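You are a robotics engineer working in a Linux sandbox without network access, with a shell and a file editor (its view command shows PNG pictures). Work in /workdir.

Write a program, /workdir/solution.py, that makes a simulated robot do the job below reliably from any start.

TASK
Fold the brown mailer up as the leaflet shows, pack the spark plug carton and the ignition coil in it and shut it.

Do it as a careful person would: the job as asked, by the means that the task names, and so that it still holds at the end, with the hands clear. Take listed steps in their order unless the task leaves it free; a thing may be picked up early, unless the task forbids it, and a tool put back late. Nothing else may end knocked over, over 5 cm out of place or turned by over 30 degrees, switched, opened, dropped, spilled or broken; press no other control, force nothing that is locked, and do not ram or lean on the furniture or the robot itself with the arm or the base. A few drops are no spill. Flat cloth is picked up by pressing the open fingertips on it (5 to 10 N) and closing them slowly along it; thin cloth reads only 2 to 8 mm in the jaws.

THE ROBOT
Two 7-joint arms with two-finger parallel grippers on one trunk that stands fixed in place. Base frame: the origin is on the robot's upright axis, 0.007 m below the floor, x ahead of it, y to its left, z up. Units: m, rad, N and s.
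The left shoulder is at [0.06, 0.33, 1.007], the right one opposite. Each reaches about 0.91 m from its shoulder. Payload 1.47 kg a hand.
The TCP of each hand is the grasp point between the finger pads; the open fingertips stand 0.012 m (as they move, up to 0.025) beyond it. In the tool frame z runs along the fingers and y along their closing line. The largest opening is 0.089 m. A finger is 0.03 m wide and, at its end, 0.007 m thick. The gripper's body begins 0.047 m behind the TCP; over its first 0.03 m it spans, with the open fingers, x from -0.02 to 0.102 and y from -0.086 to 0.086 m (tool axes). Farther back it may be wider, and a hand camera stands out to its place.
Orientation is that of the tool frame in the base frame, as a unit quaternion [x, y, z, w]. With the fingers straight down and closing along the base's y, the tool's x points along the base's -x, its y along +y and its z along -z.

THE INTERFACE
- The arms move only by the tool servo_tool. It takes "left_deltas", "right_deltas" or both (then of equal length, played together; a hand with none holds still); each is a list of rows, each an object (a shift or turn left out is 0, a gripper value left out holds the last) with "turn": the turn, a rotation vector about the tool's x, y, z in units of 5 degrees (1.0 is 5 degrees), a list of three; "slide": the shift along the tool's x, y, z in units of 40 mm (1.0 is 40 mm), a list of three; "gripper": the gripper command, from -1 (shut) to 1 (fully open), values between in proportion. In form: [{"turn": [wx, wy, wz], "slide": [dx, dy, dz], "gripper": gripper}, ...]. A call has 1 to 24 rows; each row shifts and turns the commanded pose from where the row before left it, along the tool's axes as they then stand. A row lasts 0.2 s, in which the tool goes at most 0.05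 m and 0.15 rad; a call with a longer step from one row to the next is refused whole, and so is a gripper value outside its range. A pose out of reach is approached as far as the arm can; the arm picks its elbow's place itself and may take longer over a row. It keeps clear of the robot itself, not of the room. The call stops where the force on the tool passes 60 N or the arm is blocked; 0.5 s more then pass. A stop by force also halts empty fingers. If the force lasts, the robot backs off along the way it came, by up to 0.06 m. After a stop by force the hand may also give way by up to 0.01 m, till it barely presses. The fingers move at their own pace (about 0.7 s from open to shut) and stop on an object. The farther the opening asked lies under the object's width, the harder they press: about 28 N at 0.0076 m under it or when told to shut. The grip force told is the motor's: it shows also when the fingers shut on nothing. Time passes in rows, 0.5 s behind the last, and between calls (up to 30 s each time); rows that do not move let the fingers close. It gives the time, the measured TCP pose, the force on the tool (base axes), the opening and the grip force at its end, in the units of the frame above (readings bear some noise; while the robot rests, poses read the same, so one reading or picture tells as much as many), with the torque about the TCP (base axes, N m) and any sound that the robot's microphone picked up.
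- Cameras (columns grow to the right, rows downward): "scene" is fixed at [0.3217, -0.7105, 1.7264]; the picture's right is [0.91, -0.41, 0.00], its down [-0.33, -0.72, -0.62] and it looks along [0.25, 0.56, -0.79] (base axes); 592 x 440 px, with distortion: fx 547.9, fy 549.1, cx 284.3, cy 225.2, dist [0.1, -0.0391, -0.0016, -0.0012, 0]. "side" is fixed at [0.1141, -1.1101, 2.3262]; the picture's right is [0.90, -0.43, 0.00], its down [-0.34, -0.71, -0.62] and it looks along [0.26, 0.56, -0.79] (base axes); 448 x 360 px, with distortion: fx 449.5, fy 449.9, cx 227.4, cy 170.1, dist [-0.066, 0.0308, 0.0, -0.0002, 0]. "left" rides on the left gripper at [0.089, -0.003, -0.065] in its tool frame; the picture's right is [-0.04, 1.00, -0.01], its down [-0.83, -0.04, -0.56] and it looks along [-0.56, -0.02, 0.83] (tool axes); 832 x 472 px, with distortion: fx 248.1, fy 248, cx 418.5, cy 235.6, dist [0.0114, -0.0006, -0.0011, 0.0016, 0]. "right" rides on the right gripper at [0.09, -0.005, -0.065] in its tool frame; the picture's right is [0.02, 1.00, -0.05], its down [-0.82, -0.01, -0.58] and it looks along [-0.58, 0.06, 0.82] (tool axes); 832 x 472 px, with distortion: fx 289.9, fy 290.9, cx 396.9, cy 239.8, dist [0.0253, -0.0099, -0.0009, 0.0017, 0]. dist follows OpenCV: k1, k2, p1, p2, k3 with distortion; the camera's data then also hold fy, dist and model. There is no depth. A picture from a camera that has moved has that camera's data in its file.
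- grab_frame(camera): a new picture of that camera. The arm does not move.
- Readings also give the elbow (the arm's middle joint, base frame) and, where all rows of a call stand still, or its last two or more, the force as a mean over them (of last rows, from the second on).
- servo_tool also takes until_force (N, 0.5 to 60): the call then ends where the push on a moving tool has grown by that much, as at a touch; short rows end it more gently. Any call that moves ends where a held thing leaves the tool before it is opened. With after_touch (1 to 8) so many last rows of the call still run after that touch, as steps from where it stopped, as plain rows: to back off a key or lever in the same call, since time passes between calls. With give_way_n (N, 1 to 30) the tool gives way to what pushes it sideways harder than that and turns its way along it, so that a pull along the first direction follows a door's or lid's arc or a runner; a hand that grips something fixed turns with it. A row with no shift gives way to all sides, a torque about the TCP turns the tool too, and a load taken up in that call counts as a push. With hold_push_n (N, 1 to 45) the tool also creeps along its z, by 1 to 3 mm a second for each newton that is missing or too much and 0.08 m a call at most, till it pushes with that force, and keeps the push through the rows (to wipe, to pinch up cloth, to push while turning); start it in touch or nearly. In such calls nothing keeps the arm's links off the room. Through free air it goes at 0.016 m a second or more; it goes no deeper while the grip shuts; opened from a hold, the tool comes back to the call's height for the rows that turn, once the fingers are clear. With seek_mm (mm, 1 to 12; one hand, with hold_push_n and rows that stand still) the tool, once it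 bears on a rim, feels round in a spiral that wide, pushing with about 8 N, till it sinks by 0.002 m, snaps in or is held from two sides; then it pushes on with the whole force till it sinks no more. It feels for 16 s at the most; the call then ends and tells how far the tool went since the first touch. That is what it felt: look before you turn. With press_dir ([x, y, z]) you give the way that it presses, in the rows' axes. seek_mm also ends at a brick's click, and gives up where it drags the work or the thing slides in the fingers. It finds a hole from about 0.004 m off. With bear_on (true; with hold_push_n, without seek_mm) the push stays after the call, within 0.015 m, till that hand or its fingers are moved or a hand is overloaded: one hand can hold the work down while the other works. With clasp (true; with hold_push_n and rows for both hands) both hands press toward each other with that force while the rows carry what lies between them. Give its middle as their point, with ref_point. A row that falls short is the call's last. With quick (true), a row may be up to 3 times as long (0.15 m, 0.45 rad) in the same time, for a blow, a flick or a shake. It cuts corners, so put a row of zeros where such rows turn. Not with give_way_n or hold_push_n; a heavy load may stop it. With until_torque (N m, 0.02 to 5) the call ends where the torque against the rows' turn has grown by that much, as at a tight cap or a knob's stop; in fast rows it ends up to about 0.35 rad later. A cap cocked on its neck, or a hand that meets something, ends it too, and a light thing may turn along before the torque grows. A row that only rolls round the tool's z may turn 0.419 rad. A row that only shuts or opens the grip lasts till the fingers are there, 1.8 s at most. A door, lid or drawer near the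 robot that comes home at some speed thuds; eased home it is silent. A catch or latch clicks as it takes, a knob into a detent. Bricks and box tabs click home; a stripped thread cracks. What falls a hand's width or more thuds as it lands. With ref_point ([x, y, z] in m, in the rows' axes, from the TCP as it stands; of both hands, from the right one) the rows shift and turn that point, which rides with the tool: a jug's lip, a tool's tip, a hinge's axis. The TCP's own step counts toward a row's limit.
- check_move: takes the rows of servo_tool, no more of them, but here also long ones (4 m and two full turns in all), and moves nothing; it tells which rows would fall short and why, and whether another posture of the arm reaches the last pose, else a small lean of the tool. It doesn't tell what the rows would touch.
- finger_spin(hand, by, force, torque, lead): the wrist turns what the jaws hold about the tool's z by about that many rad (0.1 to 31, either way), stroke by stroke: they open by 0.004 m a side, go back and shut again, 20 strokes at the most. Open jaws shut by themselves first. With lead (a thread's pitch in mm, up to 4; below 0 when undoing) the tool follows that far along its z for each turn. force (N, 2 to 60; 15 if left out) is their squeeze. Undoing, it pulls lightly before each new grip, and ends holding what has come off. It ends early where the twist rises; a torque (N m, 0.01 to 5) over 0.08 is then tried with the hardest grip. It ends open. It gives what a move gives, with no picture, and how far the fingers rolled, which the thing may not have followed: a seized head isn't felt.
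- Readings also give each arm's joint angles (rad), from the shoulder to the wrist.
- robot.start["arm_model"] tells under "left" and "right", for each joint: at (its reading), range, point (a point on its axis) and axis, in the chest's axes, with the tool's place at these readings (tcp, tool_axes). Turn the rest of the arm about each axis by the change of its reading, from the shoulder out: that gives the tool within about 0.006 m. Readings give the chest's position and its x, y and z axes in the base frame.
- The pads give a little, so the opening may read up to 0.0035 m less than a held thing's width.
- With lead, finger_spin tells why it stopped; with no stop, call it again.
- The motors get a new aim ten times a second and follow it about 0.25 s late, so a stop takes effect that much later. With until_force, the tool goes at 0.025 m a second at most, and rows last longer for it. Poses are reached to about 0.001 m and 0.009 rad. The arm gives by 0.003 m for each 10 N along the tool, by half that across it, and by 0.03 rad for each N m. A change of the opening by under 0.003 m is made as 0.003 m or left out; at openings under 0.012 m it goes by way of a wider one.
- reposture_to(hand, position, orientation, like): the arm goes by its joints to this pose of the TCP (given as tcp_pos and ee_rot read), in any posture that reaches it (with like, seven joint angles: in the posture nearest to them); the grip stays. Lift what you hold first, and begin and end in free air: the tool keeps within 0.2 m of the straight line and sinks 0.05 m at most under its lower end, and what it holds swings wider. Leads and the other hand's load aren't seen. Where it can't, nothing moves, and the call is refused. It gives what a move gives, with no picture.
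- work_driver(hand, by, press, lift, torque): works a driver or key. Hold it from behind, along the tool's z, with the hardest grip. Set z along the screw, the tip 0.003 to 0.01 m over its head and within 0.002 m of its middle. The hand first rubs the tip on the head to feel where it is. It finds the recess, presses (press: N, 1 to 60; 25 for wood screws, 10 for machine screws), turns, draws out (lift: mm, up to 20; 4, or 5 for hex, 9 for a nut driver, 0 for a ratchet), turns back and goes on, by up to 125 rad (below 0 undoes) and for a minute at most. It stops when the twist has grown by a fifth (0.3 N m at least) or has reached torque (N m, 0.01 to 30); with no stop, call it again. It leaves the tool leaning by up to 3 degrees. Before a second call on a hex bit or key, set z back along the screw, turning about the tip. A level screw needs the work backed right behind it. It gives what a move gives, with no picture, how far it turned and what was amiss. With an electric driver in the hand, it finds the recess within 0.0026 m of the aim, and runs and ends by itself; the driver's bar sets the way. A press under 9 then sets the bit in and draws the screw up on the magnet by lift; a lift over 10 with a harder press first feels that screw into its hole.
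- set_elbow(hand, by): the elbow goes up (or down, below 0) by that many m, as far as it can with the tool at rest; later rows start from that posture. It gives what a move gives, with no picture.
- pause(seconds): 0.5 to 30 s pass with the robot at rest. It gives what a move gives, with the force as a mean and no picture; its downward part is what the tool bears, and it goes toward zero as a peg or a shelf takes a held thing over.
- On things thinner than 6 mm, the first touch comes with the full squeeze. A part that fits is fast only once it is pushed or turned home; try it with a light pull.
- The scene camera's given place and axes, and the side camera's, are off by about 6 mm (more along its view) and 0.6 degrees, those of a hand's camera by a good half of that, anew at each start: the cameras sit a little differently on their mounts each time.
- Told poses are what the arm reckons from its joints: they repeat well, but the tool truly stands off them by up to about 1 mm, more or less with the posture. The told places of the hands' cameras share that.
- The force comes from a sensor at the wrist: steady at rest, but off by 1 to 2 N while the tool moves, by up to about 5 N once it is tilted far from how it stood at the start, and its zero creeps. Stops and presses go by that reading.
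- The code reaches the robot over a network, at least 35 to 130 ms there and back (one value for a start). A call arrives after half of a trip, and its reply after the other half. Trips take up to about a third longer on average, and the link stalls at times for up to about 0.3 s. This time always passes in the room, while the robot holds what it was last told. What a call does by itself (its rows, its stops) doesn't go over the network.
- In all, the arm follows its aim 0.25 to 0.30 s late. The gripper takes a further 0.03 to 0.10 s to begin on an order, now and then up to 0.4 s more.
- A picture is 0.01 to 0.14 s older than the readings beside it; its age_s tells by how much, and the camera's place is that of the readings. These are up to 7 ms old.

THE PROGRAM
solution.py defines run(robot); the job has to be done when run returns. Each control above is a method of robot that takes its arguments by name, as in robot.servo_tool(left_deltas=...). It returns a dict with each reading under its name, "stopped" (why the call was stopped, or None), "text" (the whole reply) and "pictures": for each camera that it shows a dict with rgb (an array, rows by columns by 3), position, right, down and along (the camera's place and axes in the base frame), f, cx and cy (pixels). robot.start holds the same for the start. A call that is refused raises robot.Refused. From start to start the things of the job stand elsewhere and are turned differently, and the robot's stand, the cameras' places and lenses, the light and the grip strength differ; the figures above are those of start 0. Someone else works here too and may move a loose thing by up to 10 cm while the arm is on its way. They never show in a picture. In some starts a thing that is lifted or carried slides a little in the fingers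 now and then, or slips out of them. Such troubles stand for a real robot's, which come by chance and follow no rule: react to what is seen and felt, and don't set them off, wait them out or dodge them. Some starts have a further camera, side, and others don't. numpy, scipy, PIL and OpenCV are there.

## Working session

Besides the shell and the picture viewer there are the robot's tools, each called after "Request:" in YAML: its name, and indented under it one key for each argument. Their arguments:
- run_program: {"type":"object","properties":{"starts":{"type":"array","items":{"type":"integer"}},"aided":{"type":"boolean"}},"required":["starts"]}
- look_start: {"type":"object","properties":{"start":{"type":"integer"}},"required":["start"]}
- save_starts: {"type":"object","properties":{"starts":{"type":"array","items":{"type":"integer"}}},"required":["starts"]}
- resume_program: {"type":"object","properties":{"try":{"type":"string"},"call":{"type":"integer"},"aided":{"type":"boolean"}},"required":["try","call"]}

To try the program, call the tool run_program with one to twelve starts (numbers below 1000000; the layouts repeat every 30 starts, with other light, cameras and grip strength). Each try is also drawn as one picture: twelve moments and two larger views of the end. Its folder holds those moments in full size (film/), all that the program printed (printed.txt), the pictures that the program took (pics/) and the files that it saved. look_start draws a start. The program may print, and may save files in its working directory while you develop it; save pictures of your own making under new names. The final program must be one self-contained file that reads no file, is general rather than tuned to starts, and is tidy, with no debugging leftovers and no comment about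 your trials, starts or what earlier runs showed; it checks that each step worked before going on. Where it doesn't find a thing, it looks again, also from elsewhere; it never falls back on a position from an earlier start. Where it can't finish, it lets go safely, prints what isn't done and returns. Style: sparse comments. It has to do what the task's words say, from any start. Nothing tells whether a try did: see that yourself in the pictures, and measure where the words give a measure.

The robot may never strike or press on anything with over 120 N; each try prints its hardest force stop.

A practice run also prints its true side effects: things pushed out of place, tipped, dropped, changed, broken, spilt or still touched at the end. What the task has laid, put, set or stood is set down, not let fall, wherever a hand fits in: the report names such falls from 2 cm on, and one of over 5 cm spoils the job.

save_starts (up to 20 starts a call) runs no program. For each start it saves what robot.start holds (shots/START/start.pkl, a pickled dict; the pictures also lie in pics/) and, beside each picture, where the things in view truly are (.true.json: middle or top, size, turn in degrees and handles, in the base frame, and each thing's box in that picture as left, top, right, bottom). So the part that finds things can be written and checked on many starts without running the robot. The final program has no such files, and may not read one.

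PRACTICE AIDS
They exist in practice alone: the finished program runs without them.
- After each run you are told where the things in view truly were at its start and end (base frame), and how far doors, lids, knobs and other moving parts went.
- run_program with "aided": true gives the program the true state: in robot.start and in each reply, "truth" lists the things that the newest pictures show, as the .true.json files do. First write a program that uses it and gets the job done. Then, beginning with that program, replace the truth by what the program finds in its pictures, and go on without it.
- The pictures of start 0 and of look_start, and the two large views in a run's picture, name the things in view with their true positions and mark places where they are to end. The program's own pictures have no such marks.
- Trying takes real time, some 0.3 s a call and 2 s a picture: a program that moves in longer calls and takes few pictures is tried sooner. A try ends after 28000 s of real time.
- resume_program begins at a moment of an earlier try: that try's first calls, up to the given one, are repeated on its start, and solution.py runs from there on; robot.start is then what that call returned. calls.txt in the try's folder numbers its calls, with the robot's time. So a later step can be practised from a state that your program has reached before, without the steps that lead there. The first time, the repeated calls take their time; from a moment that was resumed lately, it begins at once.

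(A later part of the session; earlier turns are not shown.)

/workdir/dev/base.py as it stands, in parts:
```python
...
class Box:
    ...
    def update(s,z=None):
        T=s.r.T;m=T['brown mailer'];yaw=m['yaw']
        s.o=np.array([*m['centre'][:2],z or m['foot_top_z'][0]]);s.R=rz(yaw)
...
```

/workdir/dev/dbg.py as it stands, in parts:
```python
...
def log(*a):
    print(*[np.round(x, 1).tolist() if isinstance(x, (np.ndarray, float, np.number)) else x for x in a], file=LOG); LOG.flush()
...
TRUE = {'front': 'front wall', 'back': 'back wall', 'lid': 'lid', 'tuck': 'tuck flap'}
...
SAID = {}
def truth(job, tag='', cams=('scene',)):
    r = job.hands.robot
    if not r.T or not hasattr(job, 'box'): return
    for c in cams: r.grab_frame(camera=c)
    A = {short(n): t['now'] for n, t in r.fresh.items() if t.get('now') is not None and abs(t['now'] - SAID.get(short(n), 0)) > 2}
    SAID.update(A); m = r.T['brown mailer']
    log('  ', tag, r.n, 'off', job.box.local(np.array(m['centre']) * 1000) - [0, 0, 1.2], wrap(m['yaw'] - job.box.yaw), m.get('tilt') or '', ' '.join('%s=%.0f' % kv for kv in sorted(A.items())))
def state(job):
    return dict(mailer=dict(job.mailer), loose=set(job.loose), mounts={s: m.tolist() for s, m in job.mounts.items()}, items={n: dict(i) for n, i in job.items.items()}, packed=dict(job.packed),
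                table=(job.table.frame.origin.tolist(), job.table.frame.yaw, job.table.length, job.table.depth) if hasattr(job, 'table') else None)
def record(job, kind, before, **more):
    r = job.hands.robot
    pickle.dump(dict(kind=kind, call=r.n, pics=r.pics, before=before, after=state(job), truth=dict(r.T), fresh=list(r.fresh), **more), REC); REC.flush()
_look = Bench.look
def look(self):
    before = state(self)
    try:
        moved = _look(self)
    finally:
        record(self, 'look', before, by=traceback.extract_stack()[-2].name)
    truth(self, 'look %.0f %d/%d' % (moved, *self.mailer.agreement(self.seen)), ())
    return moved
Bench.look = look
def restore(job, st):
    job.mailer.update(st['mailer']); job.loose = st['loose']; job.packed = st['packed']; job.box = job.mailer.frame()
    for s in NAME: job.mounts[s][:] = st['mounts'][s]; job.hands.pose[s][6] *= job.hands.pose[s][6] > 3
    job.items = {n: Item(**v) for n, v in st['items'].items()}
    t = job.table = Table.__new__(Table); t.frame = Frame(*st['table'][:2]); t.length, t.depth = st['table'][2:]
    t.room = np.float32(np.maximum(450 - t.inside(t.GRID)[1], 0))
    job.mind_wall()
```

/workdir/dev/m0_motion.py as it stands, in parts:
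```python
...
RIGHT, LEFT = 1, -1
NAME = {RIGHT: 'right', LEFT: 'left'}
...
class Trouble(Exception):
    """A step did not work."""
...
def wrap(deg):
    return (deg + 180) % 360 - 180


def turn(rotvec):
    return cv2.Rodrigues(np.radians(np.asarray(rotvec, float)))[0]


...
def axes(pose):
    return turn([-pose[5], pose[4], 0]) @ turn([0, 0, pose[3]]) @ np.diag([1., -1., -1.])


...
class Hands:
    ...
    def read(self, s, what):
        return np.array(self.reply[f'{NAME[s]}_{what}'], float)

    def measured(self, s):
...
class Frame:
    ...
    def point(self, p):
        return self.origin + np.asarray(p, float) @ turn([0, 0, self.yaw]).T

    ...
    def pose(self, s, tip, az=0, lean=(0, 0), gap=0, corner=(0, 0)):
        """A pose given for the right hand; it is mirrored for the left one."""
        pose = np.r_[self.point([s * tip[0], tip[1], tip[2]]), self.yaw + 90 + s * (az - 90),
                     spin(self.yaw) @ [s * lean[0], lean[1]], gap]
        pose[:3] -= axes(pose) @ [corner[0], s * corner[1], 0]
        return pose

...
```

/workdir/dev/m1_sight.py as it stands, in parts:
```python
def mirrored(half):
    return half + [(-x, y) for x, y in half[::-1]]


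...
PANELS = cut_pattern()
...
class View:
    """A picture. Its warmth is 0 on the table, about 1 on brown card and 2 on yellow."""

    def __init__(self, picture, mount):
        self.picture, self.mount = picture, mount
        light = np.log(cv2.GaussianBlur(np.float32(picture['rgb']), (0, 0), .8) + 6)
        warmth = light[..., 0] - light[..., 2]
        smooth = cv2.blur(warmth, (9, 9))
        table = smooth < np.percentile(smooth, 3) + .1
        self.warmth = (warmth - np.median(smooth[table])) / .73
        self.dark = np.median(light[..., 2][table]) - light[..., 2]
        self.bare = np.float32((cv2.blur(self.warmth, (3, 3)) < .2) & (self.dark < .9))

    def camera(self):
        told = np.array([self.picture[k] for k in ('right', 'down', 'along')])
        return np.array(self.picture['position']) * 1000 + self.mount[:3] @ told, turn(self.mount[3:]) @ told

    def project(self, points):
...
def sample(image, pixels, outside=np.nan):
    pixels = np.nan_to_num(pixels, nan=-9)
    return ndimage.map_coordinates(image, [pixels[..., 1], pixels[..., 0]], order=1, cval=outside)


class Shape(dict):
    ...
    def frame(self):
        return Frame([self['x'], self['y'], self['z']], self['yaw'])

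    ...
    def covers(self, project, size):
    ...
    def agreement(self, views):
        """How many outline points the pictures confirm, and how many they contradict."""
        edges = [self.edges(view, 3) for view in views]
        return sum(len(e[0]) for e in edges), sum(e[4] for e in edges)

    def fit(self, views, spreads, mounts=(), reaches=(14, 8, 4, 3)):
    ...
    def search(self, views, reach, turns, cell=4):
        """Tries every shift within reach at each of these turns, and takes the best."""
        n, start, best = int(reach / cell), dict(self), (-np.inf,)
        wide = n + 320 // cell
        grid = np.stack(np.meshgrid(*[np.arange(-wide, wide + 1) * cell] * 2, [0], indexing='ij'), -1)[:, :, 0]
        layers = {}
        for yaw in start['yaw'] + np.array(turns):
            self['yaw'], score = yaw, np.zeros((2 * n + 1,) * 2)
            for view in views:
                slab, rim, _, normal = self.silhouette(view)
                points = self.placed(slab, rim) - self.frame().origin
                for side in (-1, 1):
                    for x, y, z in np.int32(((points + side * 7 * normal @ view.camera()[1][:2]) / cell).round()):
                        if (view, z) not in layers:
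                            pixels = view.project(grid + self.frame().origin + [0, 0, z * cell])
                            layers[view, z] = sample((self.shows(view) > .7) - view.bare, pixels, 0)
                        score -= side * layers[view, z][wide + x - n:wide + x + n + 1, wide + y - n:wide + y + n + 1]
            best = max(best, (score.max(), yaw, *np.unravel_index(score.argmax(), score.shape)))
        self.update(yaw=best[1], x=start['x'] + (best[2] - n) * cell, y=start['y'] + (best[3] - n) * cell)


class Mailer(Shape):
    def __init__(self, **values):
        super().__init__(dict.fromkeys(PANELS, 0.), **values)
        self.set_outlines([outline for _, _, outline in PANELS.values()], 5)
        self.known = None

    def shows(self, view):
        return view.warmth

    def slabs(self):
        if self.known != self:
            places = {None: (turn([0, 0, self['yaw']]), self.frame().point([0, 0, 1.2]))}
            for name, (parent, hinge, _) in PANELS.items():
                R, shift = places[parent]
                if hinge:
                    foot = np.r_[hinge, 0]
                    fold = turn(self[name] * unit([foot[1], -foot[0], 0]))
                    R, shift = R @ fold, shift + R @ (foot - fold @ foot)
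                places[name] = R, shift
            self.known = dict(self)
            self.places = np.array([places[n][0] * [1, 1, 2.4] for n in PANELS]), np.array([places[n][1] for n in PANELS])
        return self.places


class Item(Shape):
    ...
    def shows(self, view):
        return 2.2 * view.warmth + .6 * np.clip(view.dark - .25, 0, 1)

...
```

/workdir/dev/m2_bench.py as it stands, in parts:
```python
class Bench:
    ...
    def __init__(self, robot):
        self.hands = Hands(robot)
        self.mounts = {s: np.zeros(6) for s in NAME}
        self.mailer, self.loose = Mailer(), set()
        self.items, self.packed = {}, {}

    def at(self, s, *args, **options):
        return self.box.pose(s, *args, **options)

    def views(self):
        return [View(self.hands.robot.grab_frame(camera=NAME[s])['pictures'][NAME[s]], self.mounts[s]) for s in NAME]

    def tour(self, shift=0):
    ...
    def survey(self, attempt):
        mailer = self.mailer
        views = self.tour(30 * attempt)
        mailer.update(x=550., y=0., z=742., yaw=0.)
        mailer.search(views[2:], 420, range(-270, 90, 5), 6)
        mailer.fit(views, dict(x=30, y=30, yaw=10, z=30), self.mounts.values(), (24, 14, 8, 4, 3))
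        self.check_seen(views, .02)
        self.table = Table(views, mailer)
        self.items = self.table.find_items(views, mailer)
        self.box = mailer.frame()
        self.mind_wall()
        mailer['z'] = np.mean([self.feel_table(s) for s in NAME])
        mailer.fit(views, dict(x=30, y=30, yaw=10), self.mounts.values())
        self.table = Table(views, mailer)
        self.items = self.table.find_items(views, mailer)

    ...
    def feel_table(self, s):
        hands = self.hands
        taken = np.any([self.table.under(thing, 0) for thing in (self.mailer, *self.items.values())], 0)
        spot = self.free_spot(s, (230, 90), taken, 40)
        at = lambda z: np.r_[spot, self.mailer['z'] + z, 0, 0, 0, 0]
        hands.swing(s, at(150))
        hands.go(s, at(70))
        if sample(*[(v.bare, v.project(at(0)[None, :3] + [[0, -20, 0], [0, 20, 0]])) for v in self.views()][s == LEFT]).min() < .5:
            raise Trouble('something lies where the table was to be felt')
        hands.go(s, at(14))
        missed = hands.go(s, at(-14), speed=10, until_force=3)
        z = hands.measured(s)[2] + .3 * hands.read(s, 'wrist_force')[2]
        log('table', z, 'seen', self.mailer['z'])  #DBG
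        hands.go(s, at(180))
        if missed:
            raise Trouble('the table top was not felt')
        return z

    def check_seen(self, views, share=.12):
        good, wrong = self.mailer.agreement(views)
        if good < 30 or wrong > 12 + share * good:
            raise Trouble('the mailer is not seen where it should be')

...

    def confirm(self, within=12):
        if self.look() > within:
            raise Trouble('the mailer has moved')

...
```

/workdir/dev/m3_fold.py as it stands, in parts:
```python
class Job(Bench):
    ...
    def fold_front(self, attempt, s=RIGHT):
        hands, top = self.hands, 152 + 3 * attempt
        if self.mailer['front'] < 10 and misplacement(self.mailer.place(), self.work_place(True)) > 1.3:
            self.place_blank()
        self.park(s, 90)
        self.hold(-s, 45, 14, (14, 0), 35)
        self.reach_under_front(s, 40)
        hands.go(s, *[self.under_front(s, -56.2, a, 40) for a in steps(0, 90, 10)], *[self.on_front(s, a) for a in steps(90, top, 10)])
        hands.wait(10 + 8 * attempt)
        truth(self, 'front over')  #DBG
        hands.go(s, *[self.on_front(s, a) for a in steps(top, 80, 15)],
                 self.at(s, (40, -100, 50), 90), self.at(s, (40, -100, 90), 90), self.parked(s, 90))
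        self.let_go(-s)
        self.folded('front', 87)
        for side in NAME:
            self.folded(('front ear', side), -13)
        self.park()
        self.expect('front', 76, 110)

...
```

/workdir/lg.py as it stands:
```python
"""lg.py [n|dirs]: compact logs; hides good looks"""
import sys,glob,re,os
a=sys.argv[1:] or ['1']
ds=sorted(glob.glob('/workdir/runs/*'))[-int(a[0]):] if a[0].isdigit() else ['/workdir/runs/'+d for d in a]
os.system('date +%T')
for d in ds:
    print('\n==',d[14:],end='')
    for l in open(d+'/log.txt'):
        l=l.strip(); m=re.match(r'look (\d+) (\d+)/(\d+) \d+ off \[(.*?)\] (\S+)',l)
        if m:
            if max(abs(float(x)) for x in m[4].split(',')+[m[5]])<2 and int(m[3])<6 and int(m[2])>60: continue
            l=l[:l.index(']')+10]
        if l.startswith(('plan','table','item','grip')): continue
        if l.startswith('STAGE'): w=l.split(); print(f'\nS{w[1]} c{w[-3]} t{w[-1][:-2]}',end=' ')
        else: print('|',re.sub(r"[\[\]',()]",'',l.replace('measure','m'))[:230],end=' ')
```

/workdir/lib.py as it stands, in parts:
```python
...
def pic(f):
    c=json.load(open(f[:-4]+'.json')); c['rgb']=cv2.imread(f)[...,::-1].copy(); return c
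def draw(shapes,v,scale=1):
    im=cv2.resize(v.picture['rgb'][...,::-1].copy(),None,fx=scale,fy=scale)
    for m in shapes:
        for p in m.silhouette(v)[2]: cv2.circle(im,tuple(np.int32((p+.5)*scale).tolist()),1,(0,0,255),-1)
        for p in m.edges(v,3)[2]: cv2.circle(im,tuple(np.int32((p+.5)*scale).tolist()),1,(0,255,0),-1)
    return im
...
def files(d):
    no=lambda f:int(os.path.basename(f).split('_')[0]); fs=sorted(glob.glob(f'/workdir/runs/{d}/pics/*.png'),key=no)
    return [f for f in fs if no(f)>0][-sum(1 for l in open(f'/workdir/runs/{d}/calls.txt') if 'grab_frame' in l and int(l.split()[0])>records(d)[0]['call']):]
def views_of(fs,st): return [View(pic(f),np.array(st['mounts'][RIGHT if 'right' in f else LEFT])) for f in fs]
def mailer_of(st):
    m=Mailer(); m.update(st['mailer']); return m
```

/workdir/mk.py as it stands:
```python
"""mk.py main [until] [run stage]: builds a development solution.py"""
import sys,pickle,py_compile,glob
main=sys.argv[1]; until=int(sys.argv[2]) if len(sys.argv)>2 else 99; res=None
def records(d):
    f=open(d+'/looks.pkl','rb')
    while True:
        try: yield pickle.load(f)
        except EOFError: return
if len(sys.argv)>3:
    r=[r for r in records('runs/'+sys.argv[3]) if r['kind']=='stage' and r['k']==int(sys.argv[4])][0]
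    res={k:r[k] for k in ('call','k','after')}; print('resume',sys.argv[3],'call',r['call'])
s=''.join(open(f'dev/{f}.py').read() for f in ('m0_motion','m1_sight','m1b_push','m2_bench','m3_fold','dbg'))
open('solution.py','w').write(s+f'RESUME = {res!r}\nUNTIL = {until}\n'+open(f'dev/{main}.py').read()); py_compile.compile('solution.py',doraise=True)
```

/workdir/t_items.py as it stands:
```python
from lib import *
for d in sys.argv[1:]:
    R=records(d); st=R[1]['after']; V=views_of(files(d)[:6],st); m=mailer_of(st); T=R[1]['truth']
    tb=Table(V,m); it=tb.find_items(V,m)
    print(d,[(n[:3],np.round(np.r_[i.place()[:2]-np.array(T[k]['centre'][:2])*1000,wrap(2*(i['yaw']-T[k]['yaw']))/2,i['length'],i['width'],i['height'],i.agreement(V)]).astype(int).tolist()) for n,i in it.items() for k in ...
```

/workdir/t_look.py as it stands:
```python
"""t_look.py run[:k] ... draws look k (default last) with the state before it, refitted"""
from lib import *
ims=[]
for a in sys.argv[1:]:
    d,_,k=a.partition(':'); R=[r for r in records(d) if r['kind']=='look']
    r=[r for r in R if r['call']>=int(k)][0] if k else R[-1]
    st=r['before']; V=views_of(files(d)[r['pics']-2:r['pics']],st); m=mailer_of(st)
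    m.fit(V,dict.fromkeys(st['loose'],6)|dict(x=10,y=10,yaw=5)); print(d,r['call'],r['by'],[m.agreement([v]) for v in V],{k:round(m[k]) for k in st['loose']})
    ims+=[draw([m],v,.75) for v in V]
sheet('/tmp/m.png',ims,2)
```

```bash
cd /workdir && python3 - <<'E'
p='/workdir/dev/m1_sight.py'; s=open(p).read()
a=s.index('    def __init__(self, picture, mount):'); b=s.index('    def camera(self)')
s=s[:a]+'''    def __init__(self, picture, mount, tint, hands):
        self.picture, self.mount = picture, mount
        self.light = np.log(cv2.GaussianBlur(np.float32(picture['rgb']), (0, 0), .8) + 6)
        red, _, blue = np.moveaxis(self.light, -1, 0)
        hidden = np.any([Hand(pose).covers(self.project, red.shape) for pose in hands], 0)
        smooth = np.where(hidden, np.nan, cv2.blur(red - blue, (9, 9)))
        self.tint = np.median(smooth[smooth < np.nanpercentile(smooth, 3) + .1]) if tint is None else tint
        table = abs(smooth - self.tint) < .07
        warmth = (red - blue - self.tint) / .73
        self.dark = np.median(blue[table] if table.mean() > .01 else blue) - blue
        self.bare = np.where(hidden, np.nan, (cv2.blur(warmth, (3, 3)) < .2) & (self.dark < .9))
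        self.warmth = np.where(hidden, np.nan, warmth)

'''+s[b:]
s=s.replace("sample((self.shows(view) > .7) - view.bare, pixels, 0)","sample((self.shows(view) > .7) - np.nan_to_num(view.bare), pixels, 0)")
s=s.replace('''class Mailer(Shape):''','''class Hand(Shape):
    """The fingers, their linkage, the gripper's body and the camera."""

    def __init__(self, pose):
        self.pose, half = pose, pose[6] / 2
        fingers = [[(s * y, z) for y, z in ((half - 1, 1), (half + 9, 1), (half + 17, -10), (half + 18, -45), (half - 1, -45))] for s in NAME]
        linkage = mirrored([(half + 19, -30), (half + 50, -50), (half / 2 + 62, -70), (half / 2 + 62, -100)])
        body = mirrored([(62, z) for z in (-78, -100, -120, -320)])
        self.outlines = [np.array(o, float) for o in (*fingers, linkage, body, mirrored([(24, -70), (24, -125)]))]

    def slabs(self):
        R = axes(self.pose)
        return [R[:, [1, 2, 0]] * [1, 1, width] for width in (34, 34, 40, 84, 80)], self.pose[:3] + np.outer([0, 0, 0, -14, 75], R[:, 0])


class Mailer(Shape):''')
open(p,'w').write(s)
p='/workdir/dev/m2_bench.py'; s=open(p).read()
s=s.replace("self.mounts = {s: np.zeros(6) for s in NAME}","self.mounts, self.tints = {s: np.zeros(6) for s in NAME}, dict.fromkeys(NAME)")
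s=s.replace('''        return [View(self.hands.robot.grab_frame(camera=NAME[s])['pictures'][NAME[s]], self.mounts[s]) for s in NAME]
''','''        hands = [self.hands.measured(s) for s in NAME]
        views = [View(self.hands.robot.grab_frame(camera=NAME[s])['pictures'][NAME[s]], self.mounts[s], self.tints[s], hands) for s in NAME]
        self.tints = {s: view.tint for s, view in zip(NAME, views)}
        record(self, 'views', None)  #DBG
        return views
''')
s=s.replace('''        if sample(*[(v.bare, v.project(at(0)[None, :3] + [[0, -20, 0], [0, 20, 0]])) for v in self.views()][s == LEFT]).min() < .5:''',
'''        view = self.views()[s == LEFT]
        if sample(view.bare, view.project(at(0)[:3] + [[-15, 0, 0], [15, 0, 0]])).min() < .5:''')
open(p,'w').write(s)
p='/workdir/dev/dbg.py'; s=open(p).read()
s=s.replace("return dict(mailer=","return dict(tints={s: t and float(t) for s, t in job.tints.items()}, hands=[job.hands.measured(s).tolist() for s in NAME], mailer=")
s=s.replace("job.loose = st['loose'];","job.loose = st['loose']; job.tints = st.get('tints', job.tints);")
s=s.replace("def truth(job, tag='', cams=('scene',)):","def truth(job, tag='', cams=('scene',)):")
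open(p,'w').write(s)
p='/workdir/lib.py'; s=open(p).read()
a=s.index('def views_of'); b=s.index('def mailer_of')
s=s[:a]+'''def views_at(d,r,mounts=None):
    st=r['after']; fs=files(d)[r['pics']-2:r['pics']]
    return [View(pic(f),np.array((mounts or st['mounts'])[s]),st['tints'][s],np.array(st['hands'])) for f,s in zip(fs,NAME)]
'''+s[b:]
open(p,'w').write(s)
E
sed -i "s/V=views_of(files(d)\[r\['pics'\]-2:r\['pics'\]\],st)/V=views_at(d,r)/" t_look.py
sed -i "s/R=records(d); st=R\[1\]\['after'\]; V=views_of(files(d)\[:6\],st); m=mailer_of(st); T=R\[1\]\['truth'\]/R=records(d); r1=[r for r in R if r['kind']=='stage'][1]; st=r1['after']; V=sum([views_at(d,r,st['mounts']) for r in R[1:4]],[]); m=mailer_of(st); T=r1['truth']/" t_items.py
sed -i "s/    im=cv2.resize(v.picture\['rgb'\]\[...,::-1\].copy(),None/    im=v.picture['rgb'][...,::-1].copy(); im[np.isnan(v.bare),0]=160; im=cv2.resize(im,None/" lib.py
python3 mk.py x_all 99 042_start7 2
```

```text
resume 042_start7 call 78
```

Request:
resume_program:
  try: "042_start7"
  call: 78
  aided: true

```text
start 7: the program ran to its end; ended at 161 s after 25 calls; force stops 0; side effects: none; picture: runs/045_start7/film.png
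truly, at the start (base frame, m): brown mailer middle [0.593, -0.028, 0.739], turned -100.0 degrees; spark plug carton middle [0.674, -0.309, 0.752], turned 40.0 degrees; brown mailer inside top [0.597, -0.029, 0.741], turned -100.0 degrees; ignition coil middle [0.748, 0.234, 0.75], turned 121.0 degrees; brown mailer left front ear middle [0.531, 0.095, 0.739], turned to -0.0 degrees (shut 90.0, open 0.0); brown mailer right front ear middle [0.494, -0.124, 0.739], turned to -0.0 degrees (shut 90.0, open 0.0); brown mailer front wall middle [0.511, -0.014, 0.739], turned to -0.0 degrees (shut 90.0, open 0.0); brown mailer right inner wall middle [0.564, -0.202, 0.739], turned to 0.0 degrees (shut 90.0, open 0.0); brown mailer right wall top middle [0.569, -0.173, 0.739], turned to 0.0 degrees (shut 90.0, open 0.0); brown mailer right outer wall middle [0.574, -0.144, 0.739], turned to -0.0 degrees (shut 90.0, open 0.0); brown mailer left outer wall middle [0.613, 0.087, 0.739], turned to -0.0 degrees (shut 90.0, open 0.0); brown mailer left wall top middle [0.618, 0.117, 0.739], turned to 0.0 degrees (shut 90.0, open 0.0); brown mailer left inner wall middle [0.623, 0.146, 0.739], turned to 0.0 degrees (shut 90.0, open 0.0); brown mailer right back ear middle [0.656, -0.152, 0.739], turned to 0.0 degrees (shut 90.0, open 0.0)
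truly, at the end (base frame, m): brown mailer middle [0.554, -0.043, 0.76], turned -90.0 degrees; spark plug carton middle [0.674, -0.309, 0.752], turned 40.0 degrees; brown mailer inside top [0.558, -0.043, 0.76], turned -90.0 degrees; ignition coil middle [0.748, 0.234, 0.75], turned 121.0 degrees; brown mailer left inner wall middle [0.555, 0.134, 0.76], turned to -0.0 degrees (shut 90.0, open 0.0); brown mailer right inner wall middle [0.553, -0.219, 0.76], turned to -0.0 degrees (shut 90.0, open 0.0); brown mailer right front ear middle [0.508, -0.154, 0.805], turned to -0.4 degrees (shut 90.0, open 0.0); brown mailer left front ear middle [0.509, 0.069, 0.805], turned to -0.4 degrees (shut 90.0, open 0.0); brown mailer left wall top middle [0.555, 0.104, 0.76], turned to -0.0 degrees (shut 90.0, open 0.0); brown mailer right wall top middle [0.553, -0.19, 0.76], turned to -0.0 degrees (shut 90.0, open 0.0); brown mailer left outer wall middle [0.555, 0.074, 0.76], turned to 0.1 degrees (shut 90.0, open 0.0); brown mailer right outer wall middle [0.553, -0.16, 0.76], turned to 0.1 degrees (shut 90.0, open 0.0); brown mailer left back ear middle [0.633, 0.068, 0.74], turned to 0.6 degrees (shut 90.0, open 0.0); brown mailer right back ear middle [0.631, -0.155, 0.74], turned to 0.0 degrees (shut 90.0, open 0.0); brown mailer front wall middle [0.509, -0.042, 0.806], turned to 84.5 degrees (shut 90.0, open 0.0); brown mailer left lid wing middle [0.718, 0.056, 0.74], turned to 0.1 degrees (shut 90.0, open 0.0)
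truly, parts that move: brown mailer left front ear turns from 90 (shut) to 0 (open) degrees: -0 at the start, -13.4 to -0 on the way, -0.4 at the end; brown mailer right front ear turns from 90 (shut) to 0 (open) degrees: -0 at the start, -13.4 to -0 on the way, -0.4 at the end; brown mailer front wall turns from 90 (shut) to 0 (open) degrees: -0 at the start, -0 to 142.4 on the way, 84.5 at the end; brown mailer right inner wall turns from 90 (shut) to 0 (open) degrees: 0 at the start, 0 to 0 on the way, -0 at the end; brown mailer right wall top turns from 90 (shut) to 0 (open) degrees: 0 at the start, 0 to 0 on the way, -0 at the end; brown mailer right outer wall turns from 90 (shut) to 0 (open) degrees: -0 at the start, -0 to 0.3 on the way, 0.1 at the end; brown mailer left outer wall turns from 90 (shut) to 0 (open) degrees: -0 at the start, -0 to 0.3 on the way, 0.1 at the end; brown mailer left wall top turns from 90 (shut) to 0 (open) degrees: 0 at the start, 0 to 0 on the way, -0 at the end
```

```bash
cd /workdir && python3 lg.py
```

```text
09:35:17

== 045_start7
S2 c78 t116 | look 1 56/0 88 off -1.5 0.7 -0.3 -0.3 | front over 93 off -0.7 4.7 -0.3 1.7  fw=142 lfe=-13 rfe=-13 | FAILED the mailer is not seen where it should be | failed 103 off -0.8 8.7 20.7 1.7 21 fw=84 lfe=-0 rfe=-0 
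```

```bash
cd /workdir && python3 - <<'E'
p='/workdir/dev/m1_sight.py'; s=open(p).read()
if 'tipped' not in s:
    s=s.replace("super().__init__(dict.fromkeys(PANELS, 0.), **values)","super().__init__(dict.fromkeys(PANELS, 0.), tipped=False, **values)")
    s=s.replace('''            places = {None: (turn([0, 0, self['yaw']]), self.frame().point([0, 0, 1.2]))}
''','''            R = turn([0, 0, self['yaw']]) @ turn([-self['back'] * self['tipped'], 0, 0])
            places = {None: (R, self.frame().point([0, 56.2, 1.2]) - 56.2 * R[:, 1])}
''')
    open(p,'w').write(s)
p='/workdir/dev/m2_bench.py'; s=open(p).read()
a=s.index('    def check_seen('); b=s.index('    def confirm(')
s=s[:a]+'''    def is_seen(self, views, share):
        good, wrong = self.mailer.agreement(views)
        return good >= 30 and wrong <= 8 + share * good

    def look(self):
        """Brings the mailer's place up to date, and tells how far it has moved."""
        mailer, views = self.mailer, self.views()
        before, self.seen, fits = dict(mailer), views, []
        for searching in (False, True):
            for tipped in (False, True)[:1 + (8 < before['back'] < 45)]:
                mailer.update(before, tipped=tipped)
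                if searching:
                    mailer.search(views, 140, range(-48, 49, 4))
                mailer.fit(views, dict.fromkeys(self.loose, 6) | dict(x=10, y=10, yaw=5))
                fits.append((np.dot(mailer.agreement(views), (1, -2)), len(fits), dict(mailer)))
            mailer.update(max(fits)[2])
            if self.is_seen(views, .05 + .1 * searching):
                mailer['yaw'] = wrap(mailer['yaw'] + 90) - 90
                self.box = mailer.frame()
                return np.hypot(mailer['x'] - before['x'], mailer['y'] - before['y']) + 2 * abs(wrap(mailer['yaw'] - before['yaw']))
        mailer.update(before)
        raise Trouble('the mailer is not seen where it should be')

'''+s[b:]
s=s.replace("        self.check_seen(views, .02)\n","        if not self.is_seen(views, .02):\n            raise Trouble('no flat mailer is to be seen')\n")
open(p,'w').write(s)
p='/workdir/dev/m3_fold.py'; s=open(p).read()
s=s.replace("152 + 3 * attempt","156 + 3 * attempt")
open(p,'w').write(s)
p='/workdir/dev/dbg.py'; s=open(p).read()
s=s.replace('''        moved = _look(self)
    finally:''','''        moved = _look(self)
    except Trouble:
        r = self.hands.robot
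        if not r.T: raise
        m = r.T['brown mailer']; moved = 0; log('LOOKFAIL', r.n)
        self.mailer.update(x=m['centre'][0] * 1000, y=m['centre'][1] * 1000, yaw=wrap(m['yaw'] + 90.) - 90); self.box = self.mailer.frame()
        self.mailer.update({k: r.fresh[TRUE[k]]['now'] for k in self.loose if TRUE[k] in r.fresh})
    finally:''')
open(p,'w').write(s)
E
python3 mk.py x_all
```

```text
(no output)
```

Request:
run_program:
  starts: [0,7,28]
  aided: true

```text
start 0: the program ran to its end; ended at 69 s after 50 calls; force stops 0; side effects: the hand isn't clear of rt plug; spark plug carton was let fall 4 cm into its place; picture: runs/046_start0/film.png
truly, at the start (base frame, m): brown mailer middle [0.604, -0.085, 0.748], turned -70.0 degrees; spark plug carton middle [0.578, 0.23, 0.761], turned 85.0 degrees; brown mailer inside top [0.608, -0.084, 0.749], turned -70.0 degrees; ignition coil middle [0.575, -0.403, 0.757], turned -80.0 degrees; brown mailer left inner wall middle [0.543, 0.08, 0.748], turned to 0.0 degrees (shut 90.0, open 0.0); brown mailer left wall top middle [0.553, 0.053, 0.748], turned to 0.0 degrees (shut 90.0, open 0.0); brown mailer left front ear middle [0.488, -0.009, 0.748], turned to -0.0 degrees (shut 90.0, open 0.0); brown mailer left outer wall middle [0.563, 0.024, 0.748], turned to -0.0 degrees (shut 90.0, open 0.0); brown mailer left back ear middle [0.642, 0.047, 0.748], turned to 0.0 degrees (shut 90.0, open 0.0); brown mailer front wall middle [0.526, -0.114, 0.748], turned to 0.0 degrees (shut 90.0, open 0.0); brown mailer left lid wing middle [0.726, 0.066, 0.748], turned to 0.0 degrees (shut 90.0, open 0.0); brown mailer back wall middle [0.682, -0.056, 0.748], turned to -0.0 degrees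 (shut 90.0, open 0.0)
truly, at the end (base frame, m): brown mailer middle [0.604, -0.085, 0.748], turned -70.0 degrees; spark plug carton middle [0.563, 0.263, 0.761], turned 90.0 degrees; brown mailer inside top [0.608, -0.084, 0.749], turned -70.0 degrees; ignition coil middle [0.575, -0.403, 0.757], turned -80.0 degrees; brown mailer left inner wall middle [0.543, 0.08, 0.748], turned to 0.0 degrees (shut 90.0, open 0.0); brown mailer right front ear middle [0.565, -0.218, 0.748], turned to -0.0 degrees (shut 90.0, open 0.0); brown mailer right inner wall middle [0.665, -0.251, 0.748], turned to 0.0 degrees (shut 90.0, open 0.0); brown mailer left wall top middle [0.553, 0.053, 0.748], turned to 0.0 degrees (shut 90.0, open 0.0); brown mailer right wall top middle [0.655, -0.223, 0.748], turned to 0.0 degrees (shut 90.0, open 0.0); brown mailer right outer wall middle [0.644, -0.195, 0.748], turned to -0.0 degrees (shut 90.0, open 0.0); brown mailer left back ear middle [0.642, 0.047, 0.748], turned to 0.0 degrees (shut 90.0, open 0.0); brown mailer left outer wall middle [0.563, 0.024, 0.748], turned to -0.0 degrees (shut 90.0, open 0.0); brown mailer left lid wing middle [0.726, 0.066, 0.748], turned to 0.0 degrees (shut 90.0, open 0.0); brown mailer front wall middle [0.526, -0.114, 0.748], turned to 0.0 degrees (shut 90.0, open 0.0); brown mailer right back ear middle [0.719, -0.161, 0.748], turned to 0.0 degrees (shut 90.0, open 0.0); brown mailer left front ear middle [0.488, -0.009, 0.748], turned to -0.0 degrees (shut 90.0, open 0.0)
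truly, parts that move: brown mailer left inner wall turns from 90 (shut) to 0 (open) degrees: 0 at the start, 0 to 0 on the way, 0 at the end; brown mailer left wall top turns from 90 (shut) to 0 (open) degrees: 0 at the start, 0 to 0 on the way, 0 at the end; brown mailer left front ear turns from 90 (shut) to 0 (open) degrees: -0 at the start, -0 to -0 on the way, -0 at the end; brown mailer left outer wall turns from 90 (shut) to 0 (open) degrees: -0 at the start, -0 to -0 on the way, -0 at the end; brown mailer left back ear turns from 90 (shut) to 0 (open) degrees: 0 at the start, 0 to 0 on the way, 0 at the end; brown mailer front wall turns from 90 (shut) to 0 (open) degrees: 0 at the start, 0 to 0 on the way, 0 at the end; brown mailer left lid wing turns from 90 (shut) to 0 (open) degrees: 0 at the start, 0 to 0 on the way, 0 at the end; brown mailer back wall turns from 90 (shut) to 0 (open) degrees: -0 at the start, -0 to -0 on the way, -0 at the end

start 7: the program ran to its end; ended at 532 s after 310 calls; force stops 0; side effects: rt box left roll is still touched; rt box left inner is still touched; rt box hangs over the edge; picture: runs/046_start7/film.png
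truly, at the start (base frame, m): brown mailer middle [0.593, -0.028, 0.739], turned -100.0 degrees; spark plug carton middle [0.674, -0.309, 0.752], turned 40.0 degrees; brown mailer inside top [0.597, -0.029, 0.741], turned -100.0 degrees; ignition coil middle [0.748, 0.234, 0.75], turned 121.0 degrees; brown mailer left front ear middle [0.531, 0.095, 0.739], turned to -0.0 degrees (shut 90.0, open 0.0); brown mailer right front ear middle [0.494, -0.124, 0.739], turned to -0.0 degrees (shut 90.0, open 0.0); brown mailer front wall middle [0.511, -0.014, 0.739], turned to -0.0 degrees (shut 90.0, open 0.0); brown mailer right inner wall middle [0.564, -0.202, 0.739], turned to 0.0 degrees (shut 90.0, open 0.0); brown mailer right wall top middle [0.569, -0.173, 0.739], turned to 0.0 degrees (shut 90.0, open 0.0); brown mailer right outer wall middle [0.574, -0.144, 0.739], turned to -0.0 degrees (shut 90.0, open 0.0); brown mailer left outer wall middle [0.613, 0.087, 0.739], turned to -0.0 degrees (shut 90.0, open 0.0); brown mailer left wall top middle [0.618, 0.117, 0.739], turned to 0.0 degrees (shut 90.0, open 0.0); brown mailer left inner wall middle [0.623, 0.146, 0.739], turned to 0.0 degrees (shut 90.0, open 0.0); brown mailer right back ear middle [0.656, -0.152, 0.739], turned to 0.0 degrees (shut 90.0, open 0.0)
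truly, at the end (base frame, m): brown mailer middle [0.52, -0.016, 0.739], turned -109.0 degrees; spark plug carton middle [0.674, -0.309, 0.752], turned 40.0 degrees; brown mailer inside top [0.524, -0.017, 0.741], turned -109.0 degrees; ignition coil middle [0.748, 0.234, 0.75], turned 121.0 degrees; brown mailer left wall top middle [0.567, 0.124, 0.739], turned to -0.1 degrees (shut 90.0, open 0.0); brown mailer left outer wall middle [0.558, 0.095, 0.739], turned to -0.0 degrees (shut 90.0, open 0.0); brown mailer left inner wall middle [0.577, 0.152, 0.739], turned to 0.1 degrees (shut 90.0, open 0.0); brown mailer left back ear middle [0.631, 0.064, 0.75], turned to 0.5 degrees (shut 90.0, open 0.0); brown mailer left front ear middle [0.492, 0.111, 0.764], turned to -12.9 degrees (shut 90.0, open 0.0); brown mailer right front ear middle [0.456, -0.088, 0.77], turned to 83.2 degrees (shut 90.0, open 0.0); brown mailer right wall top middle [0.473, -0.155, 0.739], turned to 0.6 degrees (shut 90.0, open 0.0); brown mailer right inner wall middle [0.463, -0.183, 0.74], turned to 0.3 degrees (shut 90.0, open 0.0); brown mailer right outer wall middle [0.482, -0.126, 0.739], turned to -0.0 degrees (shut 90.0, open 0.0); brown mailer right back ear middle [0.56, -0.147, 0.75], turned to 0.3 degrees (shut 90.0, open 0.0); brown mailer left lid wing middle [0.702, 0.028, 0.783], turned to 0.1 degrees (shut 90.0, open 0.0); brown mailer back wall middle [0.597, -0.042, 0.751], turned to 24.2 degrees (shut 90.0, open 0.0)
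truly, parts that move: brown mailer left front ear turns from 90 (shut) to 0 (open) degrees: -0 at the start, -27.7 to 0.2 on the way, -12.9 at the end; brown mailer right front ear turns from 90 (shut) to 0 (open) degrees: -0 at the start, -27.7 to 146 on the way, 83.2 at the end; brown mailer front wall turns from 90 (shut) to 0 (open) degrees: -0 at the start, -2.4 to 148 on the way, 80.3 at the end; brown mailer right inner wall turns from 90 (shut) to 0 (open) degrees: 0 at the start, 0 to 0.3 on the way, 0.3 at the end; brown mailer right wall top turns from 90 (shut) to 0 (open) degrees: 0 at the start, 0 to 0.6 on the way, 0.6 at the end; brown mailer right outer wall turns from 90 (shut) to 0 (open) degrees: -0 at the start, -0.6 to 0.7 on the way, -0 at the end; brown mailer left outer wall turns from 90 (shut) to 0 (open) degrees: -0 at the start, -1.5 to 0.8 on the way, -0 at the end; brown mailer left wall top turns from 90 (shut) to 0 (open) degrees: 0 at the start, -0.2 to 0.4 on the way, -0.1 at the end

start 28: the program ran to its end; ended at 373 s after 229 calls; force stops 0; side effects: rt box left inner is still touched; picture: runs/046_start28/film.png
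truly, at the start (base frame, m): brown mailer middle [0.425, -0.021, 0.748], turned -170.0 degrees; spark plug carton middle [0.392, -0.326, 0.76], turned 21.0 degrees; brown mailer inside top [0.425, -0.025, 0.75], turned -170.0 degrees; ignition coil middle [0.605, 0.235, 0.757], turned 46.0 degrees; brown mailer front wall middle [0.41, 0.061, 0.748], turned to 0.0 degrees (shut 90.0, open 0.0); brown mailer left front ear middle [0.52, 0.079, 0.748], turned to -0.0 degrees (shut 90.0, open 0.0); brown mailer left outer wall middle [0.54, 0.0, 0.748], turned to -0.0 degrees (shut 90.0, open 0.0); brown mailer right lid wing middle [0.356, -0.203, 0.748], turned to 0.0 degrees (shut 90.0, open 0.0); brown mailer left wall top middle [0.569, 0.005, 0.748], turned to 0.0 degrees (shut 90.0, open 0.0); brown mailer tuck flap middle [0.468, -0.262, 0.748], turned to -0.0 degrees (shut 90.0, open 0.0); brown mailer lid middle [0.454, -0.184, 0.748], turned to -0.0 degrees (shut 90.0, open 0.0); brown mailer right front ear middle [0.301, 0.04, 0.748], turned to -0.0 degrees (shut 90.0, open 0.0); brown mailer left inner wall middle [0.599, 0.01, 0.748], turned to 0.0 degrees (shut 90.0, open 0.0); brown mailer right back ear middle [0.33, -0.122, 0.748], turned to 0.0 degrees (shut 90.0, open 0.0); brown mailer back wall middle [0.44, -0.103, 0.748], turned to -0.0 degrees (shut 90.0, open 0.0); brown mailer right outer wall middle [0.31, -0.042, 0.748], turned to -0.0 degrees (shut 90.0, open 0.0)
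truly, at the end (base frame, m): brown mailer middle [0.453, 0.007, 0.748], turned -100.0 degrees; spark plug carton middle [0.359, -0.355, 0.76], turned 15.0 degrees; brown mailer inside top [0.457, 0.006, 0.75], turned -100.0 degrees; ignition coil middle [0.605, 0.235, 0.757], turned 46.0 degrees; brown mailer left inner wall middle [0.484, 0.181, 0.748], turned to 0.1 degrees (shut 90.0, open 0.0); brown mailer left wall top middle [0.479, 0.152, 0.748], turned to -0.1 degrees (shut 90.0, open 0.0); brown mailer left outer wall middle [0.473, 0.122, 0.748], turned to -0.0 degrees (shut 90.0, open 0.0); brown mailer left front ear middle [0.406, 0.126, 0.774], turned to -24.5 degrees (shut 90.0, open 0.0); brown mailer right back ear middle [0.514, -0.117, 0.755], turned to -1.1 degrees (shut 90.0, open 0.0); brown mailer left back ear middle [0.552, 0.102, 0.756], turned to 0.5 degrees (shut 90.0, open 0.0); brown mailer right wall top middle [0.427, -0.138, 0.748], turned to -0.0 degrees (shut 90.0, open 0.0); brown mailer right inner wall middle [0.422, -0.167, 0.748], turned to 0.0 degrees (shut 90.0, open 0.0); brown mailer right outer wall middle [0.433, -0.109, 0.748], turned to 0.0 degrees (shut 90.0, open 0.0); brown mailer right lid wing middle [0.596, -0.12, 0.779], turned to 0.0 degrees (shut 90.0, open 0.0); brown mailer right front ear middle [0.369, -0.089, 0.774], turned to -24.4 degrees (shut 90.0, open 0.0); brown mailer back wall middle [0.534, -0.008, 0.756], turned to 16.4 degrees (shut 90.0, open 0.0)
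truly, parts that move: brown mailer front wall turns from 90 (shut) to 0 (open) degrees: 0 at the start, -0.2 to 152.6 on the way, 89.8 at the end; brown mailer left front ear turns from 90 (shut) to 0 (open) degrees: -0 at the start, -47.3 to -0 on the way, -24.5 at the end; brown mailer left outer wall turns from 90 (shut) to 0 (open) degrees: -0 at the start, -0.5 to 0.8 on the way, -0 at the end; brown mailer right lid wing turns from 90 (shut) to 0 (open) degrees: 0 at the start, 0 to 0 on the way, 0 at the end; brown mailer left wall top turns from 90 (shut) to 0 (open) degrees: 0 at the start, -0.3 to 0.1 on the way, -0.1 at the end; brown mailer tuck flap turns from 90 (shut) to 0 (open) degrees: -0 at the start, -0.7 to -0 on the way, -0.5 at the end; brown mailer lid turns from 90 (shut) to 0 (open) degrees: -0 at the start, -0.8 to 0.4 on the way, -0.3 at the end; brown mailer right front ear turns from 90 (shut) to 0 (open) degrees: -0 at the start, -47.3 to -0 on the way, -24.4 at the end
```

```bash
cd /workdir && python3 lg.py 3
```

```text
09:49:37

== 046_start0
S0 c0 t0 
S1 c28 t47 | ! 69.0 stopped in row 5 left hand: the held thing left the tool; the commanded pose is now the md one | FAILED a move was stopped: stopped in row 5 left hand: the held thing left the tool; the commanded pose is now the md one | failed 50 off -0.5 0.7 -0.6 -0.3 
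== 046_start28
S0 c0 t0 
S1 c28 t43 | m back fit 21.8 true -0.0 STALE 
S2 c137 t215 | front over 152 off 1.2 0.4 -0.6 1.7  fw=153 lfe=-47 rfe=-47 | look 4 304/7 159 off -0.6 3.8 21.4 0.3 22 f | m front fit 86.6 true 90.7 
S3 c159 t258 | look 2 189/6 164 off -0.8 2.4 21.4 0.4 22 | look 7 218/0 176 off -0.4 3.2 21.4 -0.1 22 | back over 186 off -1.1 -0.0 -0.6 -0.1 | m back fit 90.0 true 21.5 STALE 
S4 c196 t325 | FAILED the mailer has moved | failed 229 off -1.3 -0.3 -0.6 0.2 
== 046_start7
S0 c0 t0 
S1 c28 t44 | m back fit 21.1 true -0.0 STALE 
S2 c210 t369 | look 2 57/0 220 off -0.7 0.4 -0.1 -0.0 | front over 225 off -0.2 4.5 -0.1 1.0  fw=148 lfe=-28 rfe=-28 | look 6 273/0 232 off 0.7 4.9 20.9 -0.3 22  | m front fit 87.0 true 88.0 
S3 c232 t411 | look 3 184/0 237 off -1.3 5.8 20.9 -0.9 22 | look 5 127/2 249 off 0.8 2.3 -0.1 0.4  bw= | back over 259 off 1.6 1.9 0.9 0.3 | m back fit 89.4 true 30.7 STALE 
S4 c268 t477 | look 1 51/3 271 off 0.8 -0.9 0.9 -0.7 | look 1 47/0 274 off 1.2 -0.7 -0.1 0.1 | LOOKFAIL 298 | look 0 102/25 298 off 0.0 0.0 -0.1 0.0  bw= | m back ear 1 fit 0.4 true 0.3 | FAILED the fold stands at 0 degrees | failed 310 off 0.1 0.1 -0.1 -0.4 
```

```bash
cd /workdir && grep -E "plan|look" runs/046_start7/log.txt | head -36 | sed -E 's/np.int64//; s/ off.*//' | tr '\n' ' ' | cut -c1-1500; echo; grep -E "grip|item" runs/046_start0/log.txt; tail -4 runs/046_start0/trace.txt | cut -c1-100; awk '$1>=240 && $1<=262' runs/046_start7/trace.txt | cut -c1-140; grep -E "look . .* (24|25)[0-9] off" runs/046_start7/log.txt; python3 t_look.py 046_start7:249 046_start28:176
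```

```text
   look 0 273/0 32    look 0 273/0 76 plan [((1), [172.0, 52.5], [574.0, 0.0, -115.0])] 2    look 1 195/0 81    look 3 244/0 88    look 0 243/0 132 plan [((-1), [-203.5, 0.0], [546.0, -63.0, -94.0])] 1    look 1 201/0 137    look 11 240/0 144    look 0 238/0 188 plan [] 0    look 1 211/0 193    look 1 99/0 198    look 1 172/0 210    look 1 153/0 215    look 2 57/0 220    look 6 273/0 232    look 3 184/0 237    look 1 64/0 242    look 5 127/2 249    look 1 74/0 254    look 4 76/0 268    look 1 51/3 271    look 1 47/0 274    look 1 101/0 282    look 1 97/0 287    look 2 65/0 292    look 0 102/25 298    look 6 117/0 304    look 0 118/0 307 

item carton [578.7, 230.0, 747.4, 85.5, 95.1, 31.1, 25.7] 93 8 -1 (10, 0)
grip 24.8 27.2 7.4
44 65.4 l tip -304.8 86.9 9.2 | err -0.2 0.5 0.1 -0 0 -0 | F -0.2 -0.2 0.3 | w 28.0 | q 0.6 0.5 -0.5
45 66.5 l tip -304.7 86.9 9.1 | err -0.2 0.5 0.0 -0 0 -0 | F -0.2 -0.0 0.2 | w 27.2 | q 0.6 0.5 -0.5
46 67.7 l tip -304.7 85.9 45.0 | err -0.2 -0.6 -0.1 -0 0 -0 | F -0.4 -0.4 -0.4 | w 27.2 | q 0.6 0.4 
47 69.0 l tip -388.2 76.4 43.9 | err 0.2 0.1 22.8 0 -0 0 | F -0.9 -0.0 0.1 | w 24.4 | q 0.5 0.3 -0.6
240 426.0 l tip -31.2 14.6 5.1 | err -0.1 0.8 -0.8 -0 -1 0 | F -2.0 -5.9 26.3 | w 0.0 | q 0.5 0.7 0.1 1.7 0.3 0.7 1.8 | el 0.21  
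243 428.9 r tip 124.3 251.0 45.4 | err -0.7 -1.3 0.6 -0 -0 -0 | F 1.1 0.2 -0.5 | w 0.0 | q -0.2 1.0 0.3 1.2 0.8 0.8 -2.1 | el -0.38  
244 434.3 r tip 73.4 91.8 194.0 | err -0.6 -0.7 0.6 0 -0 0 | F 1.0 0.7 0.1 | w 0.0 | q -0.3 0.3 0.5 2.0 1.0 0.8 -2.1 | el -0.35  
245 436.7 r tip 73.4 238.1 76.8 | err -0.6 0.6 1.2 0 -0 0 | F 1.0 -0.0 -0.2 | w 0.0 | q -0.2 0.9 0.3 1.3 0.8 0.8 -2.1 | el -0.36  
246 438.3 l tip -34.5 9.7 130.6 | err -3.3 -4.9 -11.6 0 1 -0 | F 0.7 0.5 -0.3 | w 0.0 | q 0.5 0.5 0.0 1.6 0.2 0.9 1.9 | el 0.24  
247 439.8 l tip -171.8 -3.7 86.2 | err -0.5 0.3 -1.7 0 -0 0 | F -0.0 0.3 -0.1 | w 63.9 | q 0.4 0.4 -0.0 1.9 0.3 0.8 1.6 | el 0.28  
250 441.3 l tip -171.4 -4.1 11.0 | err -0.1 -0.1 -1.9 0 -0 0 | F -0.3 0.1 -0.4 | w 63.9 | q 0.3 0.5 0.0 1.9 0.3 0.6 1.5 | el 0.27  
251 443.0 l tip -171.0 -3.2 5.6 | err 0.3 0.8 10.7 0 -0 0 | F 0.2 0.4 0.8 | w 63.9 | q 0.3 0.6 0.0 1.9 0.3 0.6 1.5 | el 0.26 STOP 
252 444.6 l tip -170.9 -4.0 4.5 | err 0.1 -0.8 -1.2 -0 -1 -0 | F -0.4 -3.6 26.1 | w 67.2 | q 0.3 0.6 0.0 1.9 0.3 0.6 1.5 | el 0.26  
255 447.9 r tip 74.2 -26.1 180.1 | err 0.2 -0.2 1.1 0 -0 -0 | F 1.4 0.1 -0.3 | w 0.0 | q -0.3 -0.1 0.5 2.4 1.3 0.8 -2.3 | el -0.32  
256 452.6 r tip 40.7 32.1 41.4 | err 0.7 0.4 1.1 -0 -0 0 | F 0.5 0.1 -0.4 | w 0.0 | q 0.3 0.6 0.1 1.7 -0.0 0.9 0.5 | el -0.27  
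257 453.9 r tip 40.7 25.4 21.4 | err 0.7 0.3 1.2 -0 -0 0 | F 0.5 0.1 -0.2 | w 0.0 | q 0.3 0.6 0.1 1.8 -0.0 0.9 0.5 | el -0.27  
260 467.5 r tip 59.9 124.1 50.6 | err -0.1 -0.9 0.6 0 0 0 | F 0.8 0.2 -0.3 | w 0.0 | q 0.1 0.7 0.2 1.6 0.1 0.8 0.2 | el -0.31  
261 470.7 r tip 239.0 -9.8 151.3 | err -1.0 0.2 1.3 -0 -0 -0 | F 0.7 0.1 -0.4 | w 0.0 | q -0.2 0.0 0.2 2.2 0.2 0.9 -0.0 | el -0.33  
262 471.8 l tip -172.8 -9.5 39.4 | err -1.8 -5.6 -102.3 0 0 0 | F 0.6 0.1 0.1 | w 62.7 | q 0.3 0.5 0.0 2.0 0.3 0.7 1.6 | el 0.27 STOP 
   look 1 64/0 242 off [-1.2, 1.0, -0.1] -0.7  
   look 5 127/2 249 off [0.8, 2.3, -0.1] 0.4  bw=31
   look 1 74/0 254 off [1.6, 1.9, -0.1] 0.3  
046_start7 249 confirm [(57, np.int64(2)), (70, np.int64(0))] {'back': 31, ('front ear', 1): -13, 'front': 88, ('front ear', -1): -13}
046_start28 176 confirm [(3, np.int64(7)), (17, np.int64(35))] {('front ear', -1): -23, ('front ear', 1): -24, 'front': 91, 'back': 34}
```

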